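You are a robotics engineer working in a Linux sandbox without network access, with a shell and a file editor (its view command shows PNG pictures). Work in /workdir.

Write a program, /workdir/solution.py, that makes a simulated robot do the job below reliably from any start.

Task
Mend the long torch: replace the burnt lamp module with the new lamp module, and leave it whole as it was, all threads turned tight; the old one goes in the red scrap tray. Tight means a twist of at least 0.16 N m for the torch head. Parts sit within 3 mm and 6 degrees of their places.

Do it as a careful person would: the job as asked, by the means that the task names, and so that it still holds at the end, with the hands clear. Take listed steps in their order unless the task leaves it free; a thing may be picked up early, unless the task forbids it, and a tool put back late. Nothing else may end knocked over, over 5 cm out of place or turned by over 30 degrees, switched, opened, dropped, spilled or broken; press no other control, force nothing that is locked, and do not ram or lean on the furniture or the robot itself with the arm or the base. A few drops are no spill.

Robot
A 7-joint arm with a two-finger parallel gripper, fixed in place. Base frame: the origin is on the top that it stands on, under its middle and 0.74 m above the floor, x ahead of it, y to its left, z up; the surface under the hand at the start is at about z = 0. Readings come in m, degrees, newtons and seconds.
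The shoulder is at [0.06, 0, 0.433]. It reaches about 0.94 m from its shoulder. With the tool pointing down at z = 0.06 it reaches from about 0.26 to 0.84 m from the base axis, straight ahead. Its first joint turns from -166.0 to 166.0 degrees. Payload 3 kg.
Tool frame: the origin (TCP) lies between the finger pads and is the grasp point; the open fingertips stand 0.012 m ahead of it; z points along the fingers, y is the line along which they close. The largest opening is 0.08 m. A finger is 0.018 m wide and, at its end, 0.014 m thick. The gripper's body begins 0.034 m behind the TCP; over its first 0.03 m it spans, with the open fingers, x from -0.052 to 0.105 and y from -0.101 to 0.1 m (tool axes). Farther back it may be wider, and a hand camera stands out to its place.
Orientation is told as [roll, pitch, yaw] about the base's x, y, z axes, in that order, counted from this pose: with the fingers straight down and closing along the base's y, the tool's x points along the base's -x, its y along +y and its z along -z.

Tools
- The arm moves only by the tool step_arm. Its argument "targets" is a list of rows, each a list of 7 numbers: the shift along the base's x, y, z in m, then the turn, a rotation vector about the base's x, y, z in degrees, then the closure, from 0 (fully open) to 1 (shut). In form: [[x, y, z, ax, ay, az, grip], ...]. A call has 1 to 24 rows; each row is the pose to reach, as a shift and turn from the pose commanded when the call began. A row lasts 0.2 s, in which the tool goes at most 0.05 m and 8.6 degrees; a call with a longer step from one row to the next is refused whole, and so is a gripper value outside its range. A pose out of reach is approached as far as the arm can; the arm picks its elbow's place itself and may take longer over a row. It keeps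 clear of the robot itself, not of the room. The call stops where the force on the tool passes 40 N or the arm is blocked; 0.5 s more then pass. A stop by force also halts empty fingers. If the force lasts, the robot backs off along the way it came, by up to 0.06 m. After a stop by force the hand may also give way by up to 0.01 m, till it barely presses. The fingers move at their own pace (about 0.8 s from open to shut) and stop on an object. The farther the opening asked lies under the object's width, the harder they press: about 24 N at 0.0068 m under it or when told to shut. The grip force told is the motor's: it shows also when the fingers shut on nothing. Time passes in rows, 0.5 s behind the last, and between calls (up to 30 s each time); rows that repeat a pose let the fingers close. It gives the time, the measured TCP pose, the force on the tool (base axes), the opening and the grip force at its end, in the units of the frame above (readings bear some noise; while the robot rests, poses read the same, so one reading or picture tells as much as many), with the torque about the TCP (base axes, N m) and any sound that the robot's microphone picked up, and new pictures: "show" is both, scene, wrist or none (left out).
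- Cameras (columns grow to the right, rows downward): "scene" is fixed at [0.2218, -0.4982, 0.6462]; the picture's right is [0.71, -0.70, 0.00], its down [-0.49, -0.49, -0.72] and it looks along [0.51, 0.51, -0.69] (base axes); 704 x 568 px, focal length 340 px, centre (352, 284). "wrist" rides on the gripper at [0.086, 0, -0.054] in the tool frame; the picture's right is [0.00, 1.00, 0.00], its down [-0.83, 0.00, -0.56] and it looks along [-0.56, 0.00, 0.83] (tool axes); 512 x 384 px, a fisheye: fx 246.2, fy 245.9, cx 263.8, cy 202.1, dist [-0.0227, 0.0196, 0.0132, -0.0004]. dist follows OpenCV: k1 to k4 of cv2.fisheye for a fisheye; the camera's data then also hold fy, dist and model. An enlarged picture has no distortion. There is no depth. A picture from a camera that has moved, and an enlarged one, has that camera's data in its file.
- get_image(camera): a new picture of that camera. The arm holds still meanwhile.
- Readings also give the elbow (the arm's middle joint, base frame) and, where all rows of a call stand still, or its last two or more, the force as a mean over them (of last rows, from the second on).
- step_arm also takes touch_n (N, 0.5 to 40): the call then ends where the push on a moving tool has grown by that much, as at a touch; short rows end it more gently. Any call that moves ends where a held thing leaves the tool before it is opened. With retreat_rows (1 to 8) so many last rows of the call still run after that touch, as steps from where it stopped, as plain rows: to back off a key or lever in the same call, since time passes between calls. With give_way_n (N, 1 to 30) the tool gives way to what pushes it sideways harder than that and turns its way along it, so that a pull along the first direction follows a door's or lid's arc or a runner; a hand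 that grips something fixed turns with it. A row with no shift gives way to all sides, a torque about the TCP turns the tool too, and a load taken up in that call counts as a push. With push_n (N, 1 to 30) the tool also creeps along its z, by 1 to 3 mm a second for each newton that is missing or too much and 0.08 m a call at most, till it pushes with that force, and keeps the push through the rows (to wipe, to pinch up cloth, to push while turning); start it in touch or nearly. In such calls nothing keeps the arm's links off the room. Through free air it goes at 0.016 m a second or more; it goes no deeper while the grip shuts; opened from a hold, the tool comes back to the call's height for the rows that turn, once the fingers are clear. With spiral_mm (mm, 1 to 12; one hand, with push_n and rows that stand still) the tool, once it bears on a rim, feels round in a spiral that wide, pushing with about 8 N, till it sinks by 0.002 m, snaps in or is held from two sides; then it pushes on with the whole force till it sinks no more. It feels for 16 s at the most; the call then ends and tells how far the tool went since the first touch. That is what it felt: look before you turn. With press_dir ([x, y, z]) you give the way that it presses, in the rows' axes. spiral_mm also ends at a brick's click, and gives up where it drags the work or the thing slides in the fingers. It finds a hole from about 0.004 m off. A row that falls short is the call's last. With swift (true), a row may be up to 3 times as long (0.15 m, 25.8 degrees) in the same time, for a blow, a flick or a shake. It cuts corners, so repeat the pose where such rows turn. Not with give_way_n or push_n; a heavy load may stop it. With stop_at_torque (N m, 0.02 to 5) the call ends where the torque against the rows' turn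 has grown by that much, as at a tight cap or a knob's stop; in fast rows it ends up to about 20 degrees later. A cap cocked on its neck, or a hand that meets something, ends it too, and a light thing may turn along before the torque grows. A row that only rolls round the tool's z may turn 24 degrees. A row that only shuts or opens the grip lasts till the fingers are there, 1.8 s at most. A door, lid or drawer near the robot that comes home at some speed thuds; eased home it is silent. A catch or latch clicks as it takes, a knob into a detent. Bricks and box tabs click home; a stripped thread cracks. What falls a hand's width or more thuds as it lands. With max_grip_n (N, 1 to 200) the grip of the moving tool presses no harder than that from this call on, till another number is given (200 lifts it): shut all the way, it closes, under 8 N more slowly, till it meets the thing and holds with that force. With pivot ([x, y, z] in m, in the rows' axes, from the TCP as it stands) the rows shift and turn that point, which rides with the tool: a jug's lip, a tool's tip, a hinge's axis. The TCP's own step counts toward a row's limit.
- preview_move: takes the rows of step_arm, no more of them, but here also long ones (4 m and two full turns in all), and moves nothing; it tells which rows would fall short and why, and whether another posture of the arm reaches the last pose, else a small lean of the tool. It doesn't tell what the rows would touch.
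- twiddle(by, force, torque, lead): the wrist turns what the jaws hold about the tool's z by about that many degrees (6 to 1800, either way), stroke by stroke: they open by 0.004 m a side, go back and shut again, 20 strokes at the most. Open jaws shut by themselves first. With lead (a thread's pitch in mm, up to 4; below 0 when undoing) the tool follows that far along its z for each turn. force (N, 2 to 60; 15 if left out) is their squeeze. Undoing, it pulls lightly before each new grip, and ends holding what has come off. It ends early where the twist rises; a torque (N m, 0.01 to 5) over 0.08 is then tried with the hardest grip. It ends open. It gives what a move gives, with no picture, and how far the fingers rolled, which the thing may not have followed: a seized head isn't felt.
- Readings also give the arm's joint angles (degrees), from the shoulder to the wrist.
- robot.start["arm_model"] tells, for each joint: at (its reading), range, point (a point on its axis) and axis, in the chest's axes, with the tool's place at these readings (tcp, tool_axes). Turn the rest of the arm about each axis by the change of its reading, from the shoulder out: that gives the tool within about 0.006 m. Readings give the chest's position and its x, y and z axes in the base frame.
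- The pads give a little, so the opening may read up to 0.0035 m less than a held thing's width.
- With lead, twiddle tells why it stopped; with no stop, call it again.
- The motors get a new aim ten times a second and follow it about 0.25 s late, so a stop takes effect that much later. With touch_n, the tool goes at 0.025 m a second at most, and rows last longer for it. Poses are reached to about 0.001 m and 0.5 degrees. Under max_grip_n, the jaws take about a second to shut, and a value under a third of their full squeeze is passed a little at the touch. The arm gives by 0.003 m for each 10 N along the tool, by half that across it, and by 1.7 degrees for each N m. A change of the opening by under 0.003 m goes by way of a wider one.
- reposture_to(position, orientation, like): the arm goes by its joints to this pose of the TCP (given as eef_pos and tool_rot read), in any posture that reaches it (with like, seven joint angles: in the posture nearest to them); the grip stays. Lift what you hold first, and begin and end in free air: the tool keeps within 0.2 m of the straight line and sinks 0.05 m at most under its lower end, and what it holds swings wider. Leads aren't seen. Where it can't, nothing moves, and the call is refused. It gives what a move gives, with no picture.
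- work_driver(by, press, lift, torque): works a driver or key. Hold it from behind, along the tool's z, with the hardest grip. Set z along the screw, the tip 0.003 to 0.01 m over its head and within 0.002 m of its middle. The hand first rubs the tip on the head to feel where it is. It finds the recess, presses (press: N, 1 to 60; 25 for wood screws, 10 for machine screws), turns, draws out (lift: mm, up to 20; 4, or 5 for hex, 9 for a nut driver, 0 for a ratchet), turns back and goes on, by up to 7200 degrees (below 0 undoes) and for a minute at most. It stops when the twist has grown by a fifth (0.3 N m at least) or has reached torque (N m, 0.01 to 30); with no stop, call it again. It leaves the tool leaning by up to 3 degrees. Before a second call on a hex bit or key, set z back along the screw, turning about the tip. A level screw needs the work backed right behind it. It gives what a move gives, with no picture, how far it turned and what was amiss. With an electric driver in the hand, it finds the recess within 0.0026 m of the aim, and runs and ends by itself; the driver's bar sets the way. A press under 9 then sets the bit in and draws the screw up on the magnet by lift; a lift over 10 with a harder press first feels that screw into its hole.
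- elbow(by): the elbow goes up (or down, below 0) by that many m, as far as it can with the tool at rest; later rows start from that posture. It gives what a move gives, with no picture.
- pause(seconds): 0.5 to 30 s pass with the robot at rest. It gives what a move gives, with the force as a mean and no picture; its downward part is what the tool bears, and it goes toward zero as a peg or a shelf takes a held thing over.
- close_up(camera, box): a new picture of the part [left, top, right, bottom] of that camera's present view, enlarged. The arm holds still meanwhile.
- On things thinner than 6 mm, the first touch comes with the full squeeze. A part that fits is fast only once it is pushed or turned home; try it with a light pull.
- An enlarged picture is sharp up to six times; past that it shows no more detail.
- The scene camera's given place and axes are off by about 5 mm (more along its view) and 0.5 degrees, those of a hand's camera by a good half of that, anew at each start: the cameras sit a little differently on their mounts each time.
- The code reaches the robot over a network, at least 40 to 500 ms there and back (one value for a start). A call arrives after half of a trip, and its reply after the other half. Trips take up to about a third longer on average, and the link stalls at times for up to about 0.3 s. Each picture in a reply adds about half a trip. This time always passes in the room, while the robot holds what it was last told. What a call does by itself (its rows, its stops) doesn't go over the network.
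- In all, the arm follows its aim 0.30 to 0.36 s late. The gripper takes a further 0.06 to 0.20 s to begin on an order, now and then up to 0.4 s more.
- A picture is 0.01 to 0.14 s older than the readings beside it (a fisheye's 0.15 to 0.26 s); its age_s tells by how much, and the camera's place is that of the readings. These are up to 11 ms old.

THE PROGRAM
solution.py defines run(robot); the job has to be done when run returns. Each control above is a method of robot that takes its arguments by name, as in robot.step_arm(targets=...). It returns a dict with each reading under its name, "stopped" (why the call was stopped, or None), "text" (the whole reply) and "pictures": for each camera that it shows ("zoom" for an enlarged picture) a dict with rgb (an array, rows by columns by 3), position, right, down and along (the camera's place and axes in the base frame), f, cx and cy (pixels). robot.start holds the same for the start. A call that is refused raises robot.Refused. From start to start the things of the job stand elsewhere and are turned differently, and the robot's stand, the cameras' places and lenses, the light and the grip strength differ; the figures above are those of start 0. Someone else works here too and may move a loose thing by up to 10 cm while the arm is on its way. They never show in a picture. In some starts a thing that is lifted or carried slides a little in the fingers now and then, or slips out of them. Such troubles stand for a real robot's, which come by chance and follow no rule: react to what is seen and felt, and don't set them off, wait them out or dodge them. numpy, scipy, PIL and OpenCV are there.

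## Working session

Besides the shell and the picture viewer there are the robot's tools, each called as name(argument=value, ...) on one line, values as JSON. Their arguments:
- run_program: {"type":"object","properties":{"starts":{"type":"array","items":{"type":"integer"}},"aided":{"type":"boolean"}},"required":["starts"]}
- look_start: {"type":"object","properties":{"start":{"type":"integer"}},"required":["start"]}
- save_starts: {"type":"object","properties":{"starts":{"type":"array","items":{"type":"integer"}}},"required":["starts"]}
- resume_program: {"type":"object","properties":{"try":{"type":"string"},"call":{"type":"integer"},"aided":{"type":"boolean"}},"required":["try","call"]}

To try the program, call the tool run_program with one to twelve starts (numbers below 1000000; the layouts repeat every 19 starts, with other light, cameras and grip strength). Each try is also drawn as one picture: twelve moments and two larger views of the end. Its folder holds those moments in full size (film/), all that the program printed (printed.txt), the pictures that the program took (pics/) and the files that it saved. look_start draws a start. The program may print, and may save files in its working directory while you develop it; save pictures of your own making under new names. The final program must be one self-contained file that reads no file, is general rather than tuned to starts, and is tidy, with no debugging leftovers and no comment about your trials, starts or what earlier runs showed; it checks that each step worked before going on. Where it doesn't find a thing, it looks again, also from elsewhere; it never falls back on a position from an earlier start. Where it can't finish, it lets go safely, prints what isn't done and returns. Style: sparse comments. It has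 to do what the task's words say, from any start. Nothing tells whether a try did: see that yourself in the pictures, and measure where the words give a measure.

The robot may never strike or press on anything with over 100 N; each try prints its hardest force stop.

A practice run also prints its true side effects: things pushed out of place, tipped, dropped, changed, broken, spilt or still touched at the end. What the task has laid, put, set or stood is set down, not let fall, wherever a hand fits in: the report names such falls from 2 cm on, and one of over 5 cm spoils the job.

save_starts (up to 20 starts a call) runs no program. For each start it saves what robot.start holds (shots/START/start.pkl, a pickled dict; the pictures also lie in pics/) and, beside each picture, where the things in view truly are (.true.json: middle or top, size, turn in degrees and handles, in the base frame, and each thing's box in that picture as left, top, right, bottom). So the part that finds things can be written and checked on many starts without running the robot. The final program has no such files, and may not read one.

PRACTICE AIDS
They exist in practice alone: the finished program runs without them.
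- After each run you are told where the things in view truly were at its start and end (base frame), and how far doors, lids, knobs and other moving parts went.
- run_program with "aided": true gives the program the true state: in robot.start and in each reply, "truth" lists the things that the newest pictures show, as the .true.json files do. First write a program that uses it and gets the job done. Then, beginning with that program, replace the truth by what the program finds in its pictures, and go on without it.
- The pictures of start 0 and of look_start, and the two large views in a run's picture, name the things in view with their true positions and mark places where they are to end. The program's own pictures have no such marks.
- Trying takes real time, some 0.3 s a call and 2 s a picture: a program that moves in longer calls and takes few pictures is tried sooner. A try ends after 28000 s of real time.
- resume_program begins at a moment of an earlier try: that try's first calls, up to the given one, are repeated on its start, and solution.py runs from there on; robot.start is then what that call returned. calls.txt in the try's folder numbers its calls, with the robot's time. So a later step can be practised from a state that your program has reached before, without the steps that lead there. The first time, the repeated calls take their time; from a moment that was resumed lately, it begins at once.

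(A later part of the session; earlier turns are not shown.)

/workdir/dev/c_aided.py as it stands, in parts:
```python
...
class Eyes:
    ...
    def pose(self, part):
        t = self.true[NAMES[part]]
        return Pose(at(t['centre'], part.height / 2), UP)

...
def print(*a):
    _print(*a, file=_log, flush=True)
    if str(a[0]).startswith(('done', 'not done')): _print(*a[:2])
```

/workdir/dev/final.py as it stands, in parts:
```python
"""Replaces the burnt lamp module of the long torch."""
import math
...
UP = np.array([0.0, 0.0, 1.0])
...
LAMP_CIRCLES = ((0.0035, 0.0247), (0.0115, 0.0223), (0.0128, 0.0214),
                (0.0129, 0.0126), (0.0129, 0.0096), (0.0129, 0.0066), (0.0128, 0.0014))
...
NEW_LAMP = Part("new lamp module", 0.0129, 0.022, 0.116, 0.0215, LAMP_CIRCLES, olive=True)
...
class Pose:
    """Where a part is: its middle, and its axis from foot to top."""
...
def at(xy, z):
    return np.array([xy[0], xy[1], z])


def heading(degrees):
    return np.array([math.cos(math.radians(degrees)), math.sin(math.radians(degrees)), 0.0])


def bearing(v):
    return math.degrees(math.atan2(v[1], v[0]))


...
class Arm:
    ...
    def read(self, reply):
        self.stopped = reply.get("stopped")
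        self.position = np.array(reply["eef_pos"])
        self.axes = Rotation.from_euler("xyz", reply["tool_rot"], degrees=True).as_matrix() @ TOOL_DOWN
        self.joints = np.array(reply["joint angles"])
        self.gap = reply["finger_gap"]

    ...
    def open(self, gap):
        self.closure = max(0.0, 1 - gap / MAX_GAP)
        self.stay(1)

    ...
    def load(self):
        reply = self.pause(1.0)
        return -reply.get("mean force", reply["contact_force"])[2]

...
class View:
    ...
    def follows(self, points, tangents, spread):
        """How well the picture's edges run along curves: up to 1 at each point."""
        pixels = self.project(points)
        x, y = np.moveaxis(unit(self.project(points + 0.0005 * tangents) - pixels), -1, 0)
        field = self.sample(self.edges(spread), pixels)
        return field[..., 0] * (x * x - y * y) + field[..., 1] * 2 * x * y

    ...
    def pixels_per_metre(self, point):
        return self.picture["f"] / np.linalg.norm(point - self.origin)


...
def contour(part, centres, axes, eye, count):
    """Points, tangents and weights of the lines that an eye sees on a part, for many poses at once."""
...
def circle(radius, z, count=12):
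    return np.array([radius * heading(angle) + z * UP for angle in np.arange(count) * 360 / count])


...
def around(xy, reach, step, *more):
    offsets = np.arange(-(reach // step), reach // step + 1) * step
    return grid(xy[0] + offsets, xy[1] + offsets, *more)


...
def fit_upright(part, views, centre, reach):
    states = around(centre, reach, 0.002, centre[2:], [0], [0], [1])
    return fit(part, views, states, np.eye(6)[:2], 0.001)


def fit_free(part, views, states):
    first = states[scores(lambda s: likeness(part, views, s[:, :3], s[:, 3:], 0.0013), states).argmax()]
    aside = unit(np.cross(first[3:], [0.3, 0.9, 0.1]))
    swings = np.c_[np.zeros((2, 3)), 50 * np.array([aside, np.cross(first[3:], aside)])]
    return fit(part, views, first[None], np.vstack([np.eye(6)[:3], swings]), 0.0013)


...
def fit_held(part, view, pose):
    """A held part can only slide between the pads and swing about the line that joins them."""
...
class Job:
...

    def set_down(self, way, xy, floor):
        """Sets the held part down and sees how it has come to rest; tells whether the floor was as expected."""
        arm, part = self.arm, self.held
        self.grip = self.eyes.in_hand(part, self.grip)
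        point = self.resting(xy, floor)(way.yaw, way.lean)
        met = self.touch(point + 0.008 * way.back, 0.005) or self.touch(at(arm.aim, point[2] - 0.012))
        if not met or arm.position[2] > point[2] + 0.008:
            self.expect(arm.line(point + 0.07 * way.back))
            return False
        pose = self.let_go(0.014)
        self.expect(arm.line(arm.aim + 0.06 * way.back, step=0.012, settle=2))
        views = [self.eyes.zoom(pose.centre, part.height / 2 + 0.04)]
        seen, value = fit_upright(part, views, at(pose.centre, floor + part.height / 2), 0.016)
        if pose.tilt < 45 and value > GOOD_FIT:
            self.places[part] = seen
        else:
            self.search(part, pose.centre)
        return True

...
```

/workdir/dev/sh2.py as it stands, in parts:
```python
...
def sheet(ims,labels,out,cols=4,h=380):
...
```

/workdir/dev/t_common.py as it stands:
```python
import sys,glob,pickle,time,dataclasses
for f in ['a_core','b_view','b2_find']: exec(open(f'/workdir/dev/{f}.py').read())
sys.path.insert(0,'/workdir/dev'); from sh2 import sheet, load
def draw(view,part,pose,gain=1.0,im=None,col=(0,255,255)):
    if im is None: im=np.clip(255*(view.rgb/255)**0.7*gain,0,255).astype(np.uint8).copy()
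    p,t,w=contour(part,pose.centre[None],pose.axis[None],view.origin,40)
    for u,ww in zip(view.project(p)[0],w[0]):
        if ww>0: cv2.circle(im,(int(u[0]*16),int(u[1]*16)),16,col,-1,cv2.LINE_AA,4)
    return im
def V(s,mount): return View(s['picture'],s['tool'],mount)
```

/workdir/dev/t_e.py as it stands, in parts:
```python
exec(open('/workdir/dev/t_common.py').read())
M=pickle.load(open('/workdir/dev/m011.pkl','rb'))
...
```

View /workdir/v/s.png

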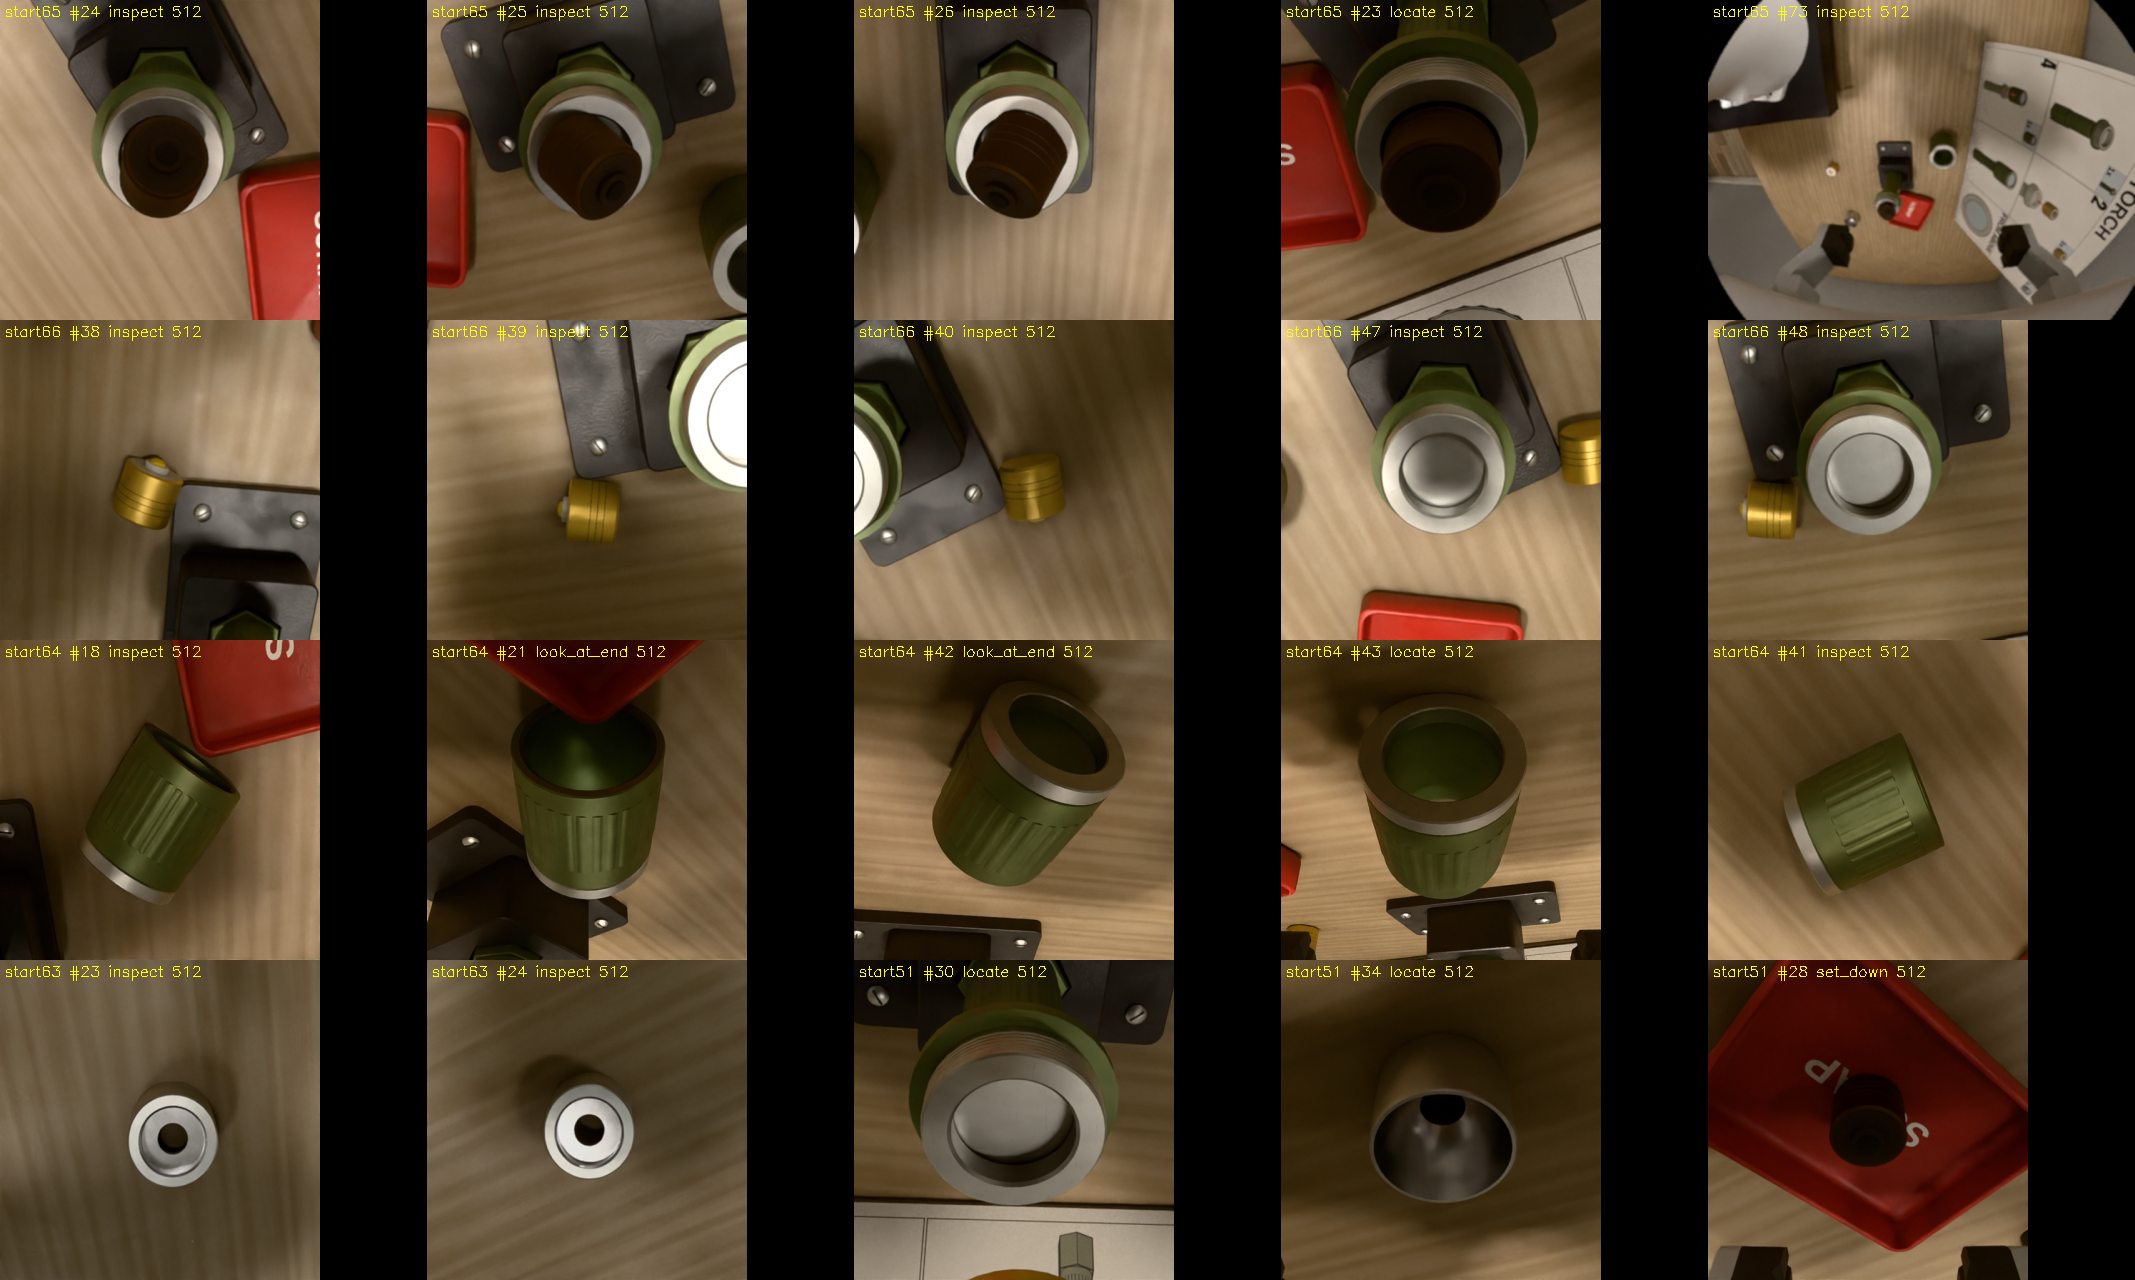

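```bash
cd /workdir; cat > dev/t_pc.py <<'EOF'
exec(open('/workdir/dev/t_common.py').read())
def percirc(part,Z,pose):
    out=[]
    for z in Z:
        p,t,w=contour(part,pose.centre[None],pose.axis[None],z.origin,60); f=z.follows(p,t,max(0.7,round(0.0002*z.pixels_per_metre(pose.centre)*2)/2))[0]; w=w[0]
        n=len(part.circles); segs=[slice(60*i,60*i+60) for i in range(n)]+[slice(60*n,60*n+30),slice(60*n+30,None)]
        out.append(' '.join(f'{f[s].mean():5.2f}' if w[s].sum()>0 else '   - ' for s in segs)+f'   ppm {z.pixels_per_metre(pose.centre):.0f}')
    return '\n'.join(out)
def tilted(part,xy,zs,reach,step):
    dirs=[[0,0,1]]+[heading(a)*math.sin(math.radians(t))+UP*math.cos(math.radians(t)) for t in range(20,181,20) for a in np.arange(0,360,20/max(.06,math.sin(math.radians(t))))]
    return np.vstack([around(xy,reach,step,zs,*np.array(d)[:,None]) for d in dirs])
ims=[]
NOG=dataclasses.replace(NEW_LAMP,circles=tuple(c for c in LAMP_CIRCLES if c[0]!=0.0129))
for run,idx,xy,zs in (('012_start66',(38,39,40),(0.441,0.267),[0.013]),('012_start65',(24,25,26),(0.221,-0.283),[0.13,0.133,0.136]),('012_start66',(31,32,33),(0.459,0.3),[0.011])):
    S=load(run); Z=[V(S[i],S[i]['mount']) for i in idx]
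    for part in (NEW_LAMP,NOG):
        t0=time.time(); st=tilted(part,xy,np.array(zs),0.006,0.003); pose,q=fit_free(part,Z,st)
        print(run,len(st),(pose.centre*1000).round(1),round(pose.tilt),round(bearing(pose.axis)),round(q,2),round(time.time()-t0,1)); print(percirc(part,Z,pose))
    ims+=[draw(z,part,pose)[130:390,130:390] for z in Z]
print(LAMP_CIRCLES)
sheet(ims,['']*9,'/workdir/v/s.png',3,450)
EOF
python3 dev/t_pc.py
```

```text
012_start66 2725 [438.3 266.8  10.5] 162 -171 0.28 2.2
   -     -   0.49  0.49  0.48  0.48  0.25  0.60  0.68   ppm 3401
   -     -   0.11  0.26  0.23  0.22  0.27 -0.06  0.23   ppm 3393
   -     -   0.18  0.30  0.16  0.16  0.29  0.55  0.07   ppm 3411
012_start66 2725 [439.3 267.7  13.6] 90 -16 0.47 1.2
 0.32  0.53  0.25  0.65  0.50  0.58   ppm 3432
   -     -   0.39  0.36  0.68  0.47   ppm 3418
   -     -   0.65  0.38  0.62  0.62   ppm 3438
012_start65 8175 [ 221.5 -283.1  126.7] 164 -119 0.39 3.6
   -     -   0.86  0.86  0.86  0.87  0.49  0.64  0.90   ppm 4895
   -     -   0.34  0.18  0.10  0.12  0.34  0.13  0.35   ppm 4886
   -     -   0.34  0.35  0.19  0.34  0.39  0.71  0.09   ppm 4881
012_start65 8175 [ 220.3 -283.7  132.9] 140 -130 0.72 1.7
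   -     -   0.96  0.71  0.93  0.48   ppm 5005
   -     -   0.68  0.73  0.93  0.64   ppm 5010
   -     -   0.67  0.76  0.50  0.88   ppm 5002
012_start66 2725 [458.8 299.   10.8] 1 -157 0.5 1.9
 0.66  0.48  0.63  0.35  0.32  0.37  0.57  0.59  0.64   ppm 3407
 0.61  0.57  0.55  0.22  0.33  0.64  0.74  0.52  0.45   ppm 3412
 0.57  0.53  0.60  0.23  0.26  0.36  0.56  0.58  0.51   ppm 3394
012_start66 2725 [459.  299.2  11.1] 178 91 0.62 1.0
   -     -   0.65  0.60  0.68  0.68   ppm 3410
   -     -   0.76  0.53  0.45  0.45   ppm 3414
   -     -   0.62  0.66  0.67  0.56   ppm 3397
((0.0035, 0.0247), (0.0115, 0.0223), (0.0128, 0.0214), (0.0129, 0.0126), (0.0129, 0.0096), (0.0129, 0.0066), (0.0128, 0.0014))
```

View /workdir/v/s.png

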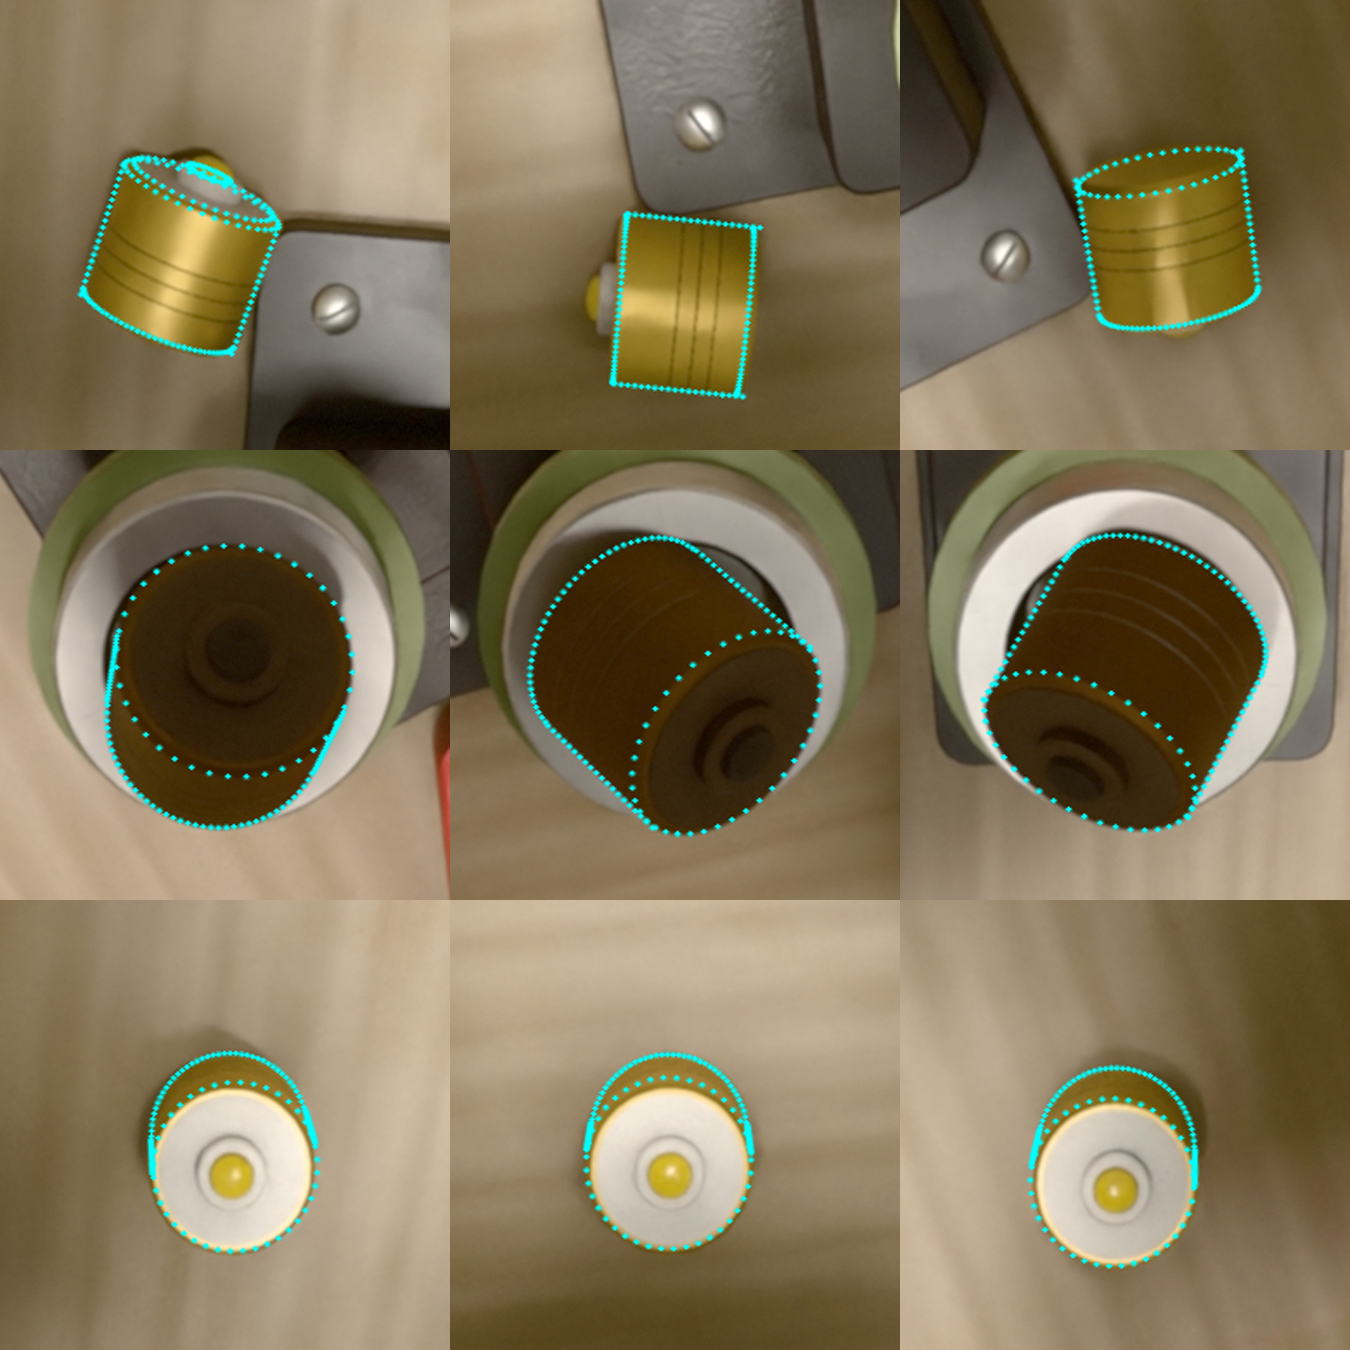

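```bash
cd /workdir; cat > dev/t_n.py <<'EOF'
exec(open('/workdir/dev/t_common.py').read())
def prof(Z,c,rs,zs,axis=UP):
    ring=circle(1,0,90)[None]; out=np.zeros((len(rs),len(zs)))
    for i,r in enumerate(rs):
        for j,z in enumerate(zs):
            out[i,j]=np.mean([v.follows(at(c,z)+r*ring,np.cross(UP,ring),0.8).mean() for v in Z])
    res=[]
    from scipy.ndimage import maximum_filter
    for i,j in zip(*np.where((maximum_filter(out,5)==out)&(out>0.22))): res.append((round(rs[i]*1000,1),round(zs[j]*1000,1),round(out[i,j],2)))
    return sorted(res,key=lambda x:-x[2])[:8]
S=load('012_start66'); Z=[V(S[i],S[i]['mount']) for i in (47,48,49)]
print('neck',prof(Z,(0.3841,0.2200),np.arange(0.011,0.027,0.0002),np.arange(0.108,0.128,0.0005)))
S=load('012_start51'); Z=[V(S[i],S[i]['mount']) for i in (30,)]
print('neck',prof(Z,(0.3340,0.3198),np.arange(0.011,0.027,0.0002),np.arange(0.108,0.128,0.0005)))
S=load('012_start63'); Z=[V(S[i],S[i]['mount']) for i in (23,24,25)]
print('refl foot',prof(Z,(0.4451,0.1292),np.arange(0.004,0.021,0.0002),np.arange(0.018,0.032,0.0005)))
NOG=dataclasses.replace(NEW_LAMP,circles=tuple(c for c in LAMP_CIRCLES if c[0]!=0.0129))
import collections; R=collections.defaultdict(list)
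for run in sorted(glob.glob('/workdir/runs/012_*')):
    S=load(run.split('/')[-1])
    for s in S:
        if s['tag'] not in('in_hand','locate','set_down') or len(s['args'])<2: continue
        for nm in ('lamp module','burnt lamp module'):
            t=s['true'].get(nm)
            if not t or nm not in s['fresh'] or t.get('tilt',0)>3: continue
            c=np.array(t['centre'])-[0,0,0.001]; 
            if np.linalg.norm(s['args'][0]-c)>0.0075: continue
            v=V(s,s['mount'])
            for k,part in (('grooves',NEW_LAMP),('plain',NOG)):
                p,q=fit_held(part,v,Pose(s['args'][0]-0.004*s['tool'][1][:,2],UP)) if s['tag']=='in_hand' else fit_upright(part,[v],s['args'][0],0.012)
                R[s['tag'],nm,k].append([*((p.centre-c)@s['tool'][1]*1000),p.tilt,q])
for k in sorted(R):
    a=np.array(R[k]); print(k,len(a),'mean',a.mean(0).round(2),'sd',a.std(0).round(2),'minq',a[:,4].min().round(2))
EOF
time python3 dev/t_n.py
```

```text
neck [(np.float64(19.4), np.float64(124.5), np.float64(0.8)), (np.float64(14.2), np.float64(124.5), np.float64(0.77)), (np.float64(24.0), np.float64(113.0), np.float64(0.6)), (np.float64(12.4), np.float64(118.5), np.float64(0.55)), (np.float64(21.2), np.float64(120.0), np.float64(0.5)), (np.float64(11.4), np.float64(114.5), np.float64(0.45)), (np.float64(19.4), np.float64(111.5), np.float64(0.45)), (np.float64(15.4), np.float64(109.5), np.float64(0.38))]
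neck [(np.float64(14.0), np.float64(124.5), np.float64(0.74)), (np.float64(13.4), np.float64(123.5), np.float64(0.68)), (np.float64(19.4), np.float64(124.5), np.float64(0.54)), (np.float64(23.8), np.float64(112.5), np.float64(0.48)), (np.float64(11.4), np.float64(120.0), np.float64(0.47)), (np.float64(20.2), np.float64(115.0), np.float64(0.47)), (np.float64(24.2), np.float64(109.5), np.float64(0.4)), (np.float64(14.2), np.float64(114.5), np.float64(0.38))]
refl foot [(np.float64(6.2), np.float64(22.5), np.float64(0.93)), (np.float64(18.4), np.float64(28.5), np.float64(0.86)), (np.float64(14.0), np.float64(30.5), np.float64(0.73)), (np.float64(14.4), np.float64(28.5), np.float64(0.73)), (np.float64(13.4), np.float64(28.0), np.float64(0.65)), (np.float64(13.0), np.float64(23.0), np.float64(0.57)), (np.float64(17.2), np.float64(18.0), np.float64(0.45)), (np.float64(4.0), np.float64(32.0), np.float64(0.27))]
('in_hand', 'burnt lamp module', 'grooves') 9 mean [0.04 0.06 0.64 0.77 0.45] sd [0.47 0.17 0.28 0.27 0.03] minq 0.39
('in_hand', 'burnt lamp module', 'plain') 9 mean [-0.06  0.06  0.71  0.76  0.55] sd [0.41 0.17 0.3  0.21 0.03] minq 0.5
('in_hand', 'lamp module', 'grooves') 16 mean [-0.25 -0.03  0.52  0.42  0.55] sd [0.52 0.27 0.46 0.3  0.03] minq 0.5
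('in_hand', 'lamp module', 'plain') 16 mean [-0.12 -0.03  0.45  0.42  0.59] sd [0.28 0.27 0.34 0.28 0.02] minq 0.53
('locate', 'burnt lamp module', 'grooves') 10 mean [ 0.31 -0.09 -0.    0.    0.54] sd [0.18 0.36 0.   0.   0.01] minq 0.53
('locate', 'burnt lamp module', 'plain') 10 mean [ 0.18 -0.11 -0.    0.    0.53] sd [0.19 0.37 0.   0.   0.02] minq 0.5
('locate', 'lamp module', 'grooves') 19 mean [ 0.01 -0.08  0.    0.    0.66] sd [0.37 0.33 0.   0.   0.02] minq 0.63
('locate', 'lamp module', 'plain') 19 mean [ 0.07 -0.07  0.    0.    0.7 ] sd [0.35 0.32 0.   0.   0.04] minq 0.65
('set_down', 'burnt lamp module', 'grooves') 9 mean [0.14 0.   0.1  0.   0.51] sd [0.18 0.28 0.1  0.   0.02] minq 0.48
('set_down', 'burnt lamp module', 'plain') 9 mean [0.07 0.01 0.1  0.   0.62] sd [0.18 0.27 0.1  0.   0.02] minq 0.6
real	0m35.381s
user	0m34.608s
sys	0m0.777s
```

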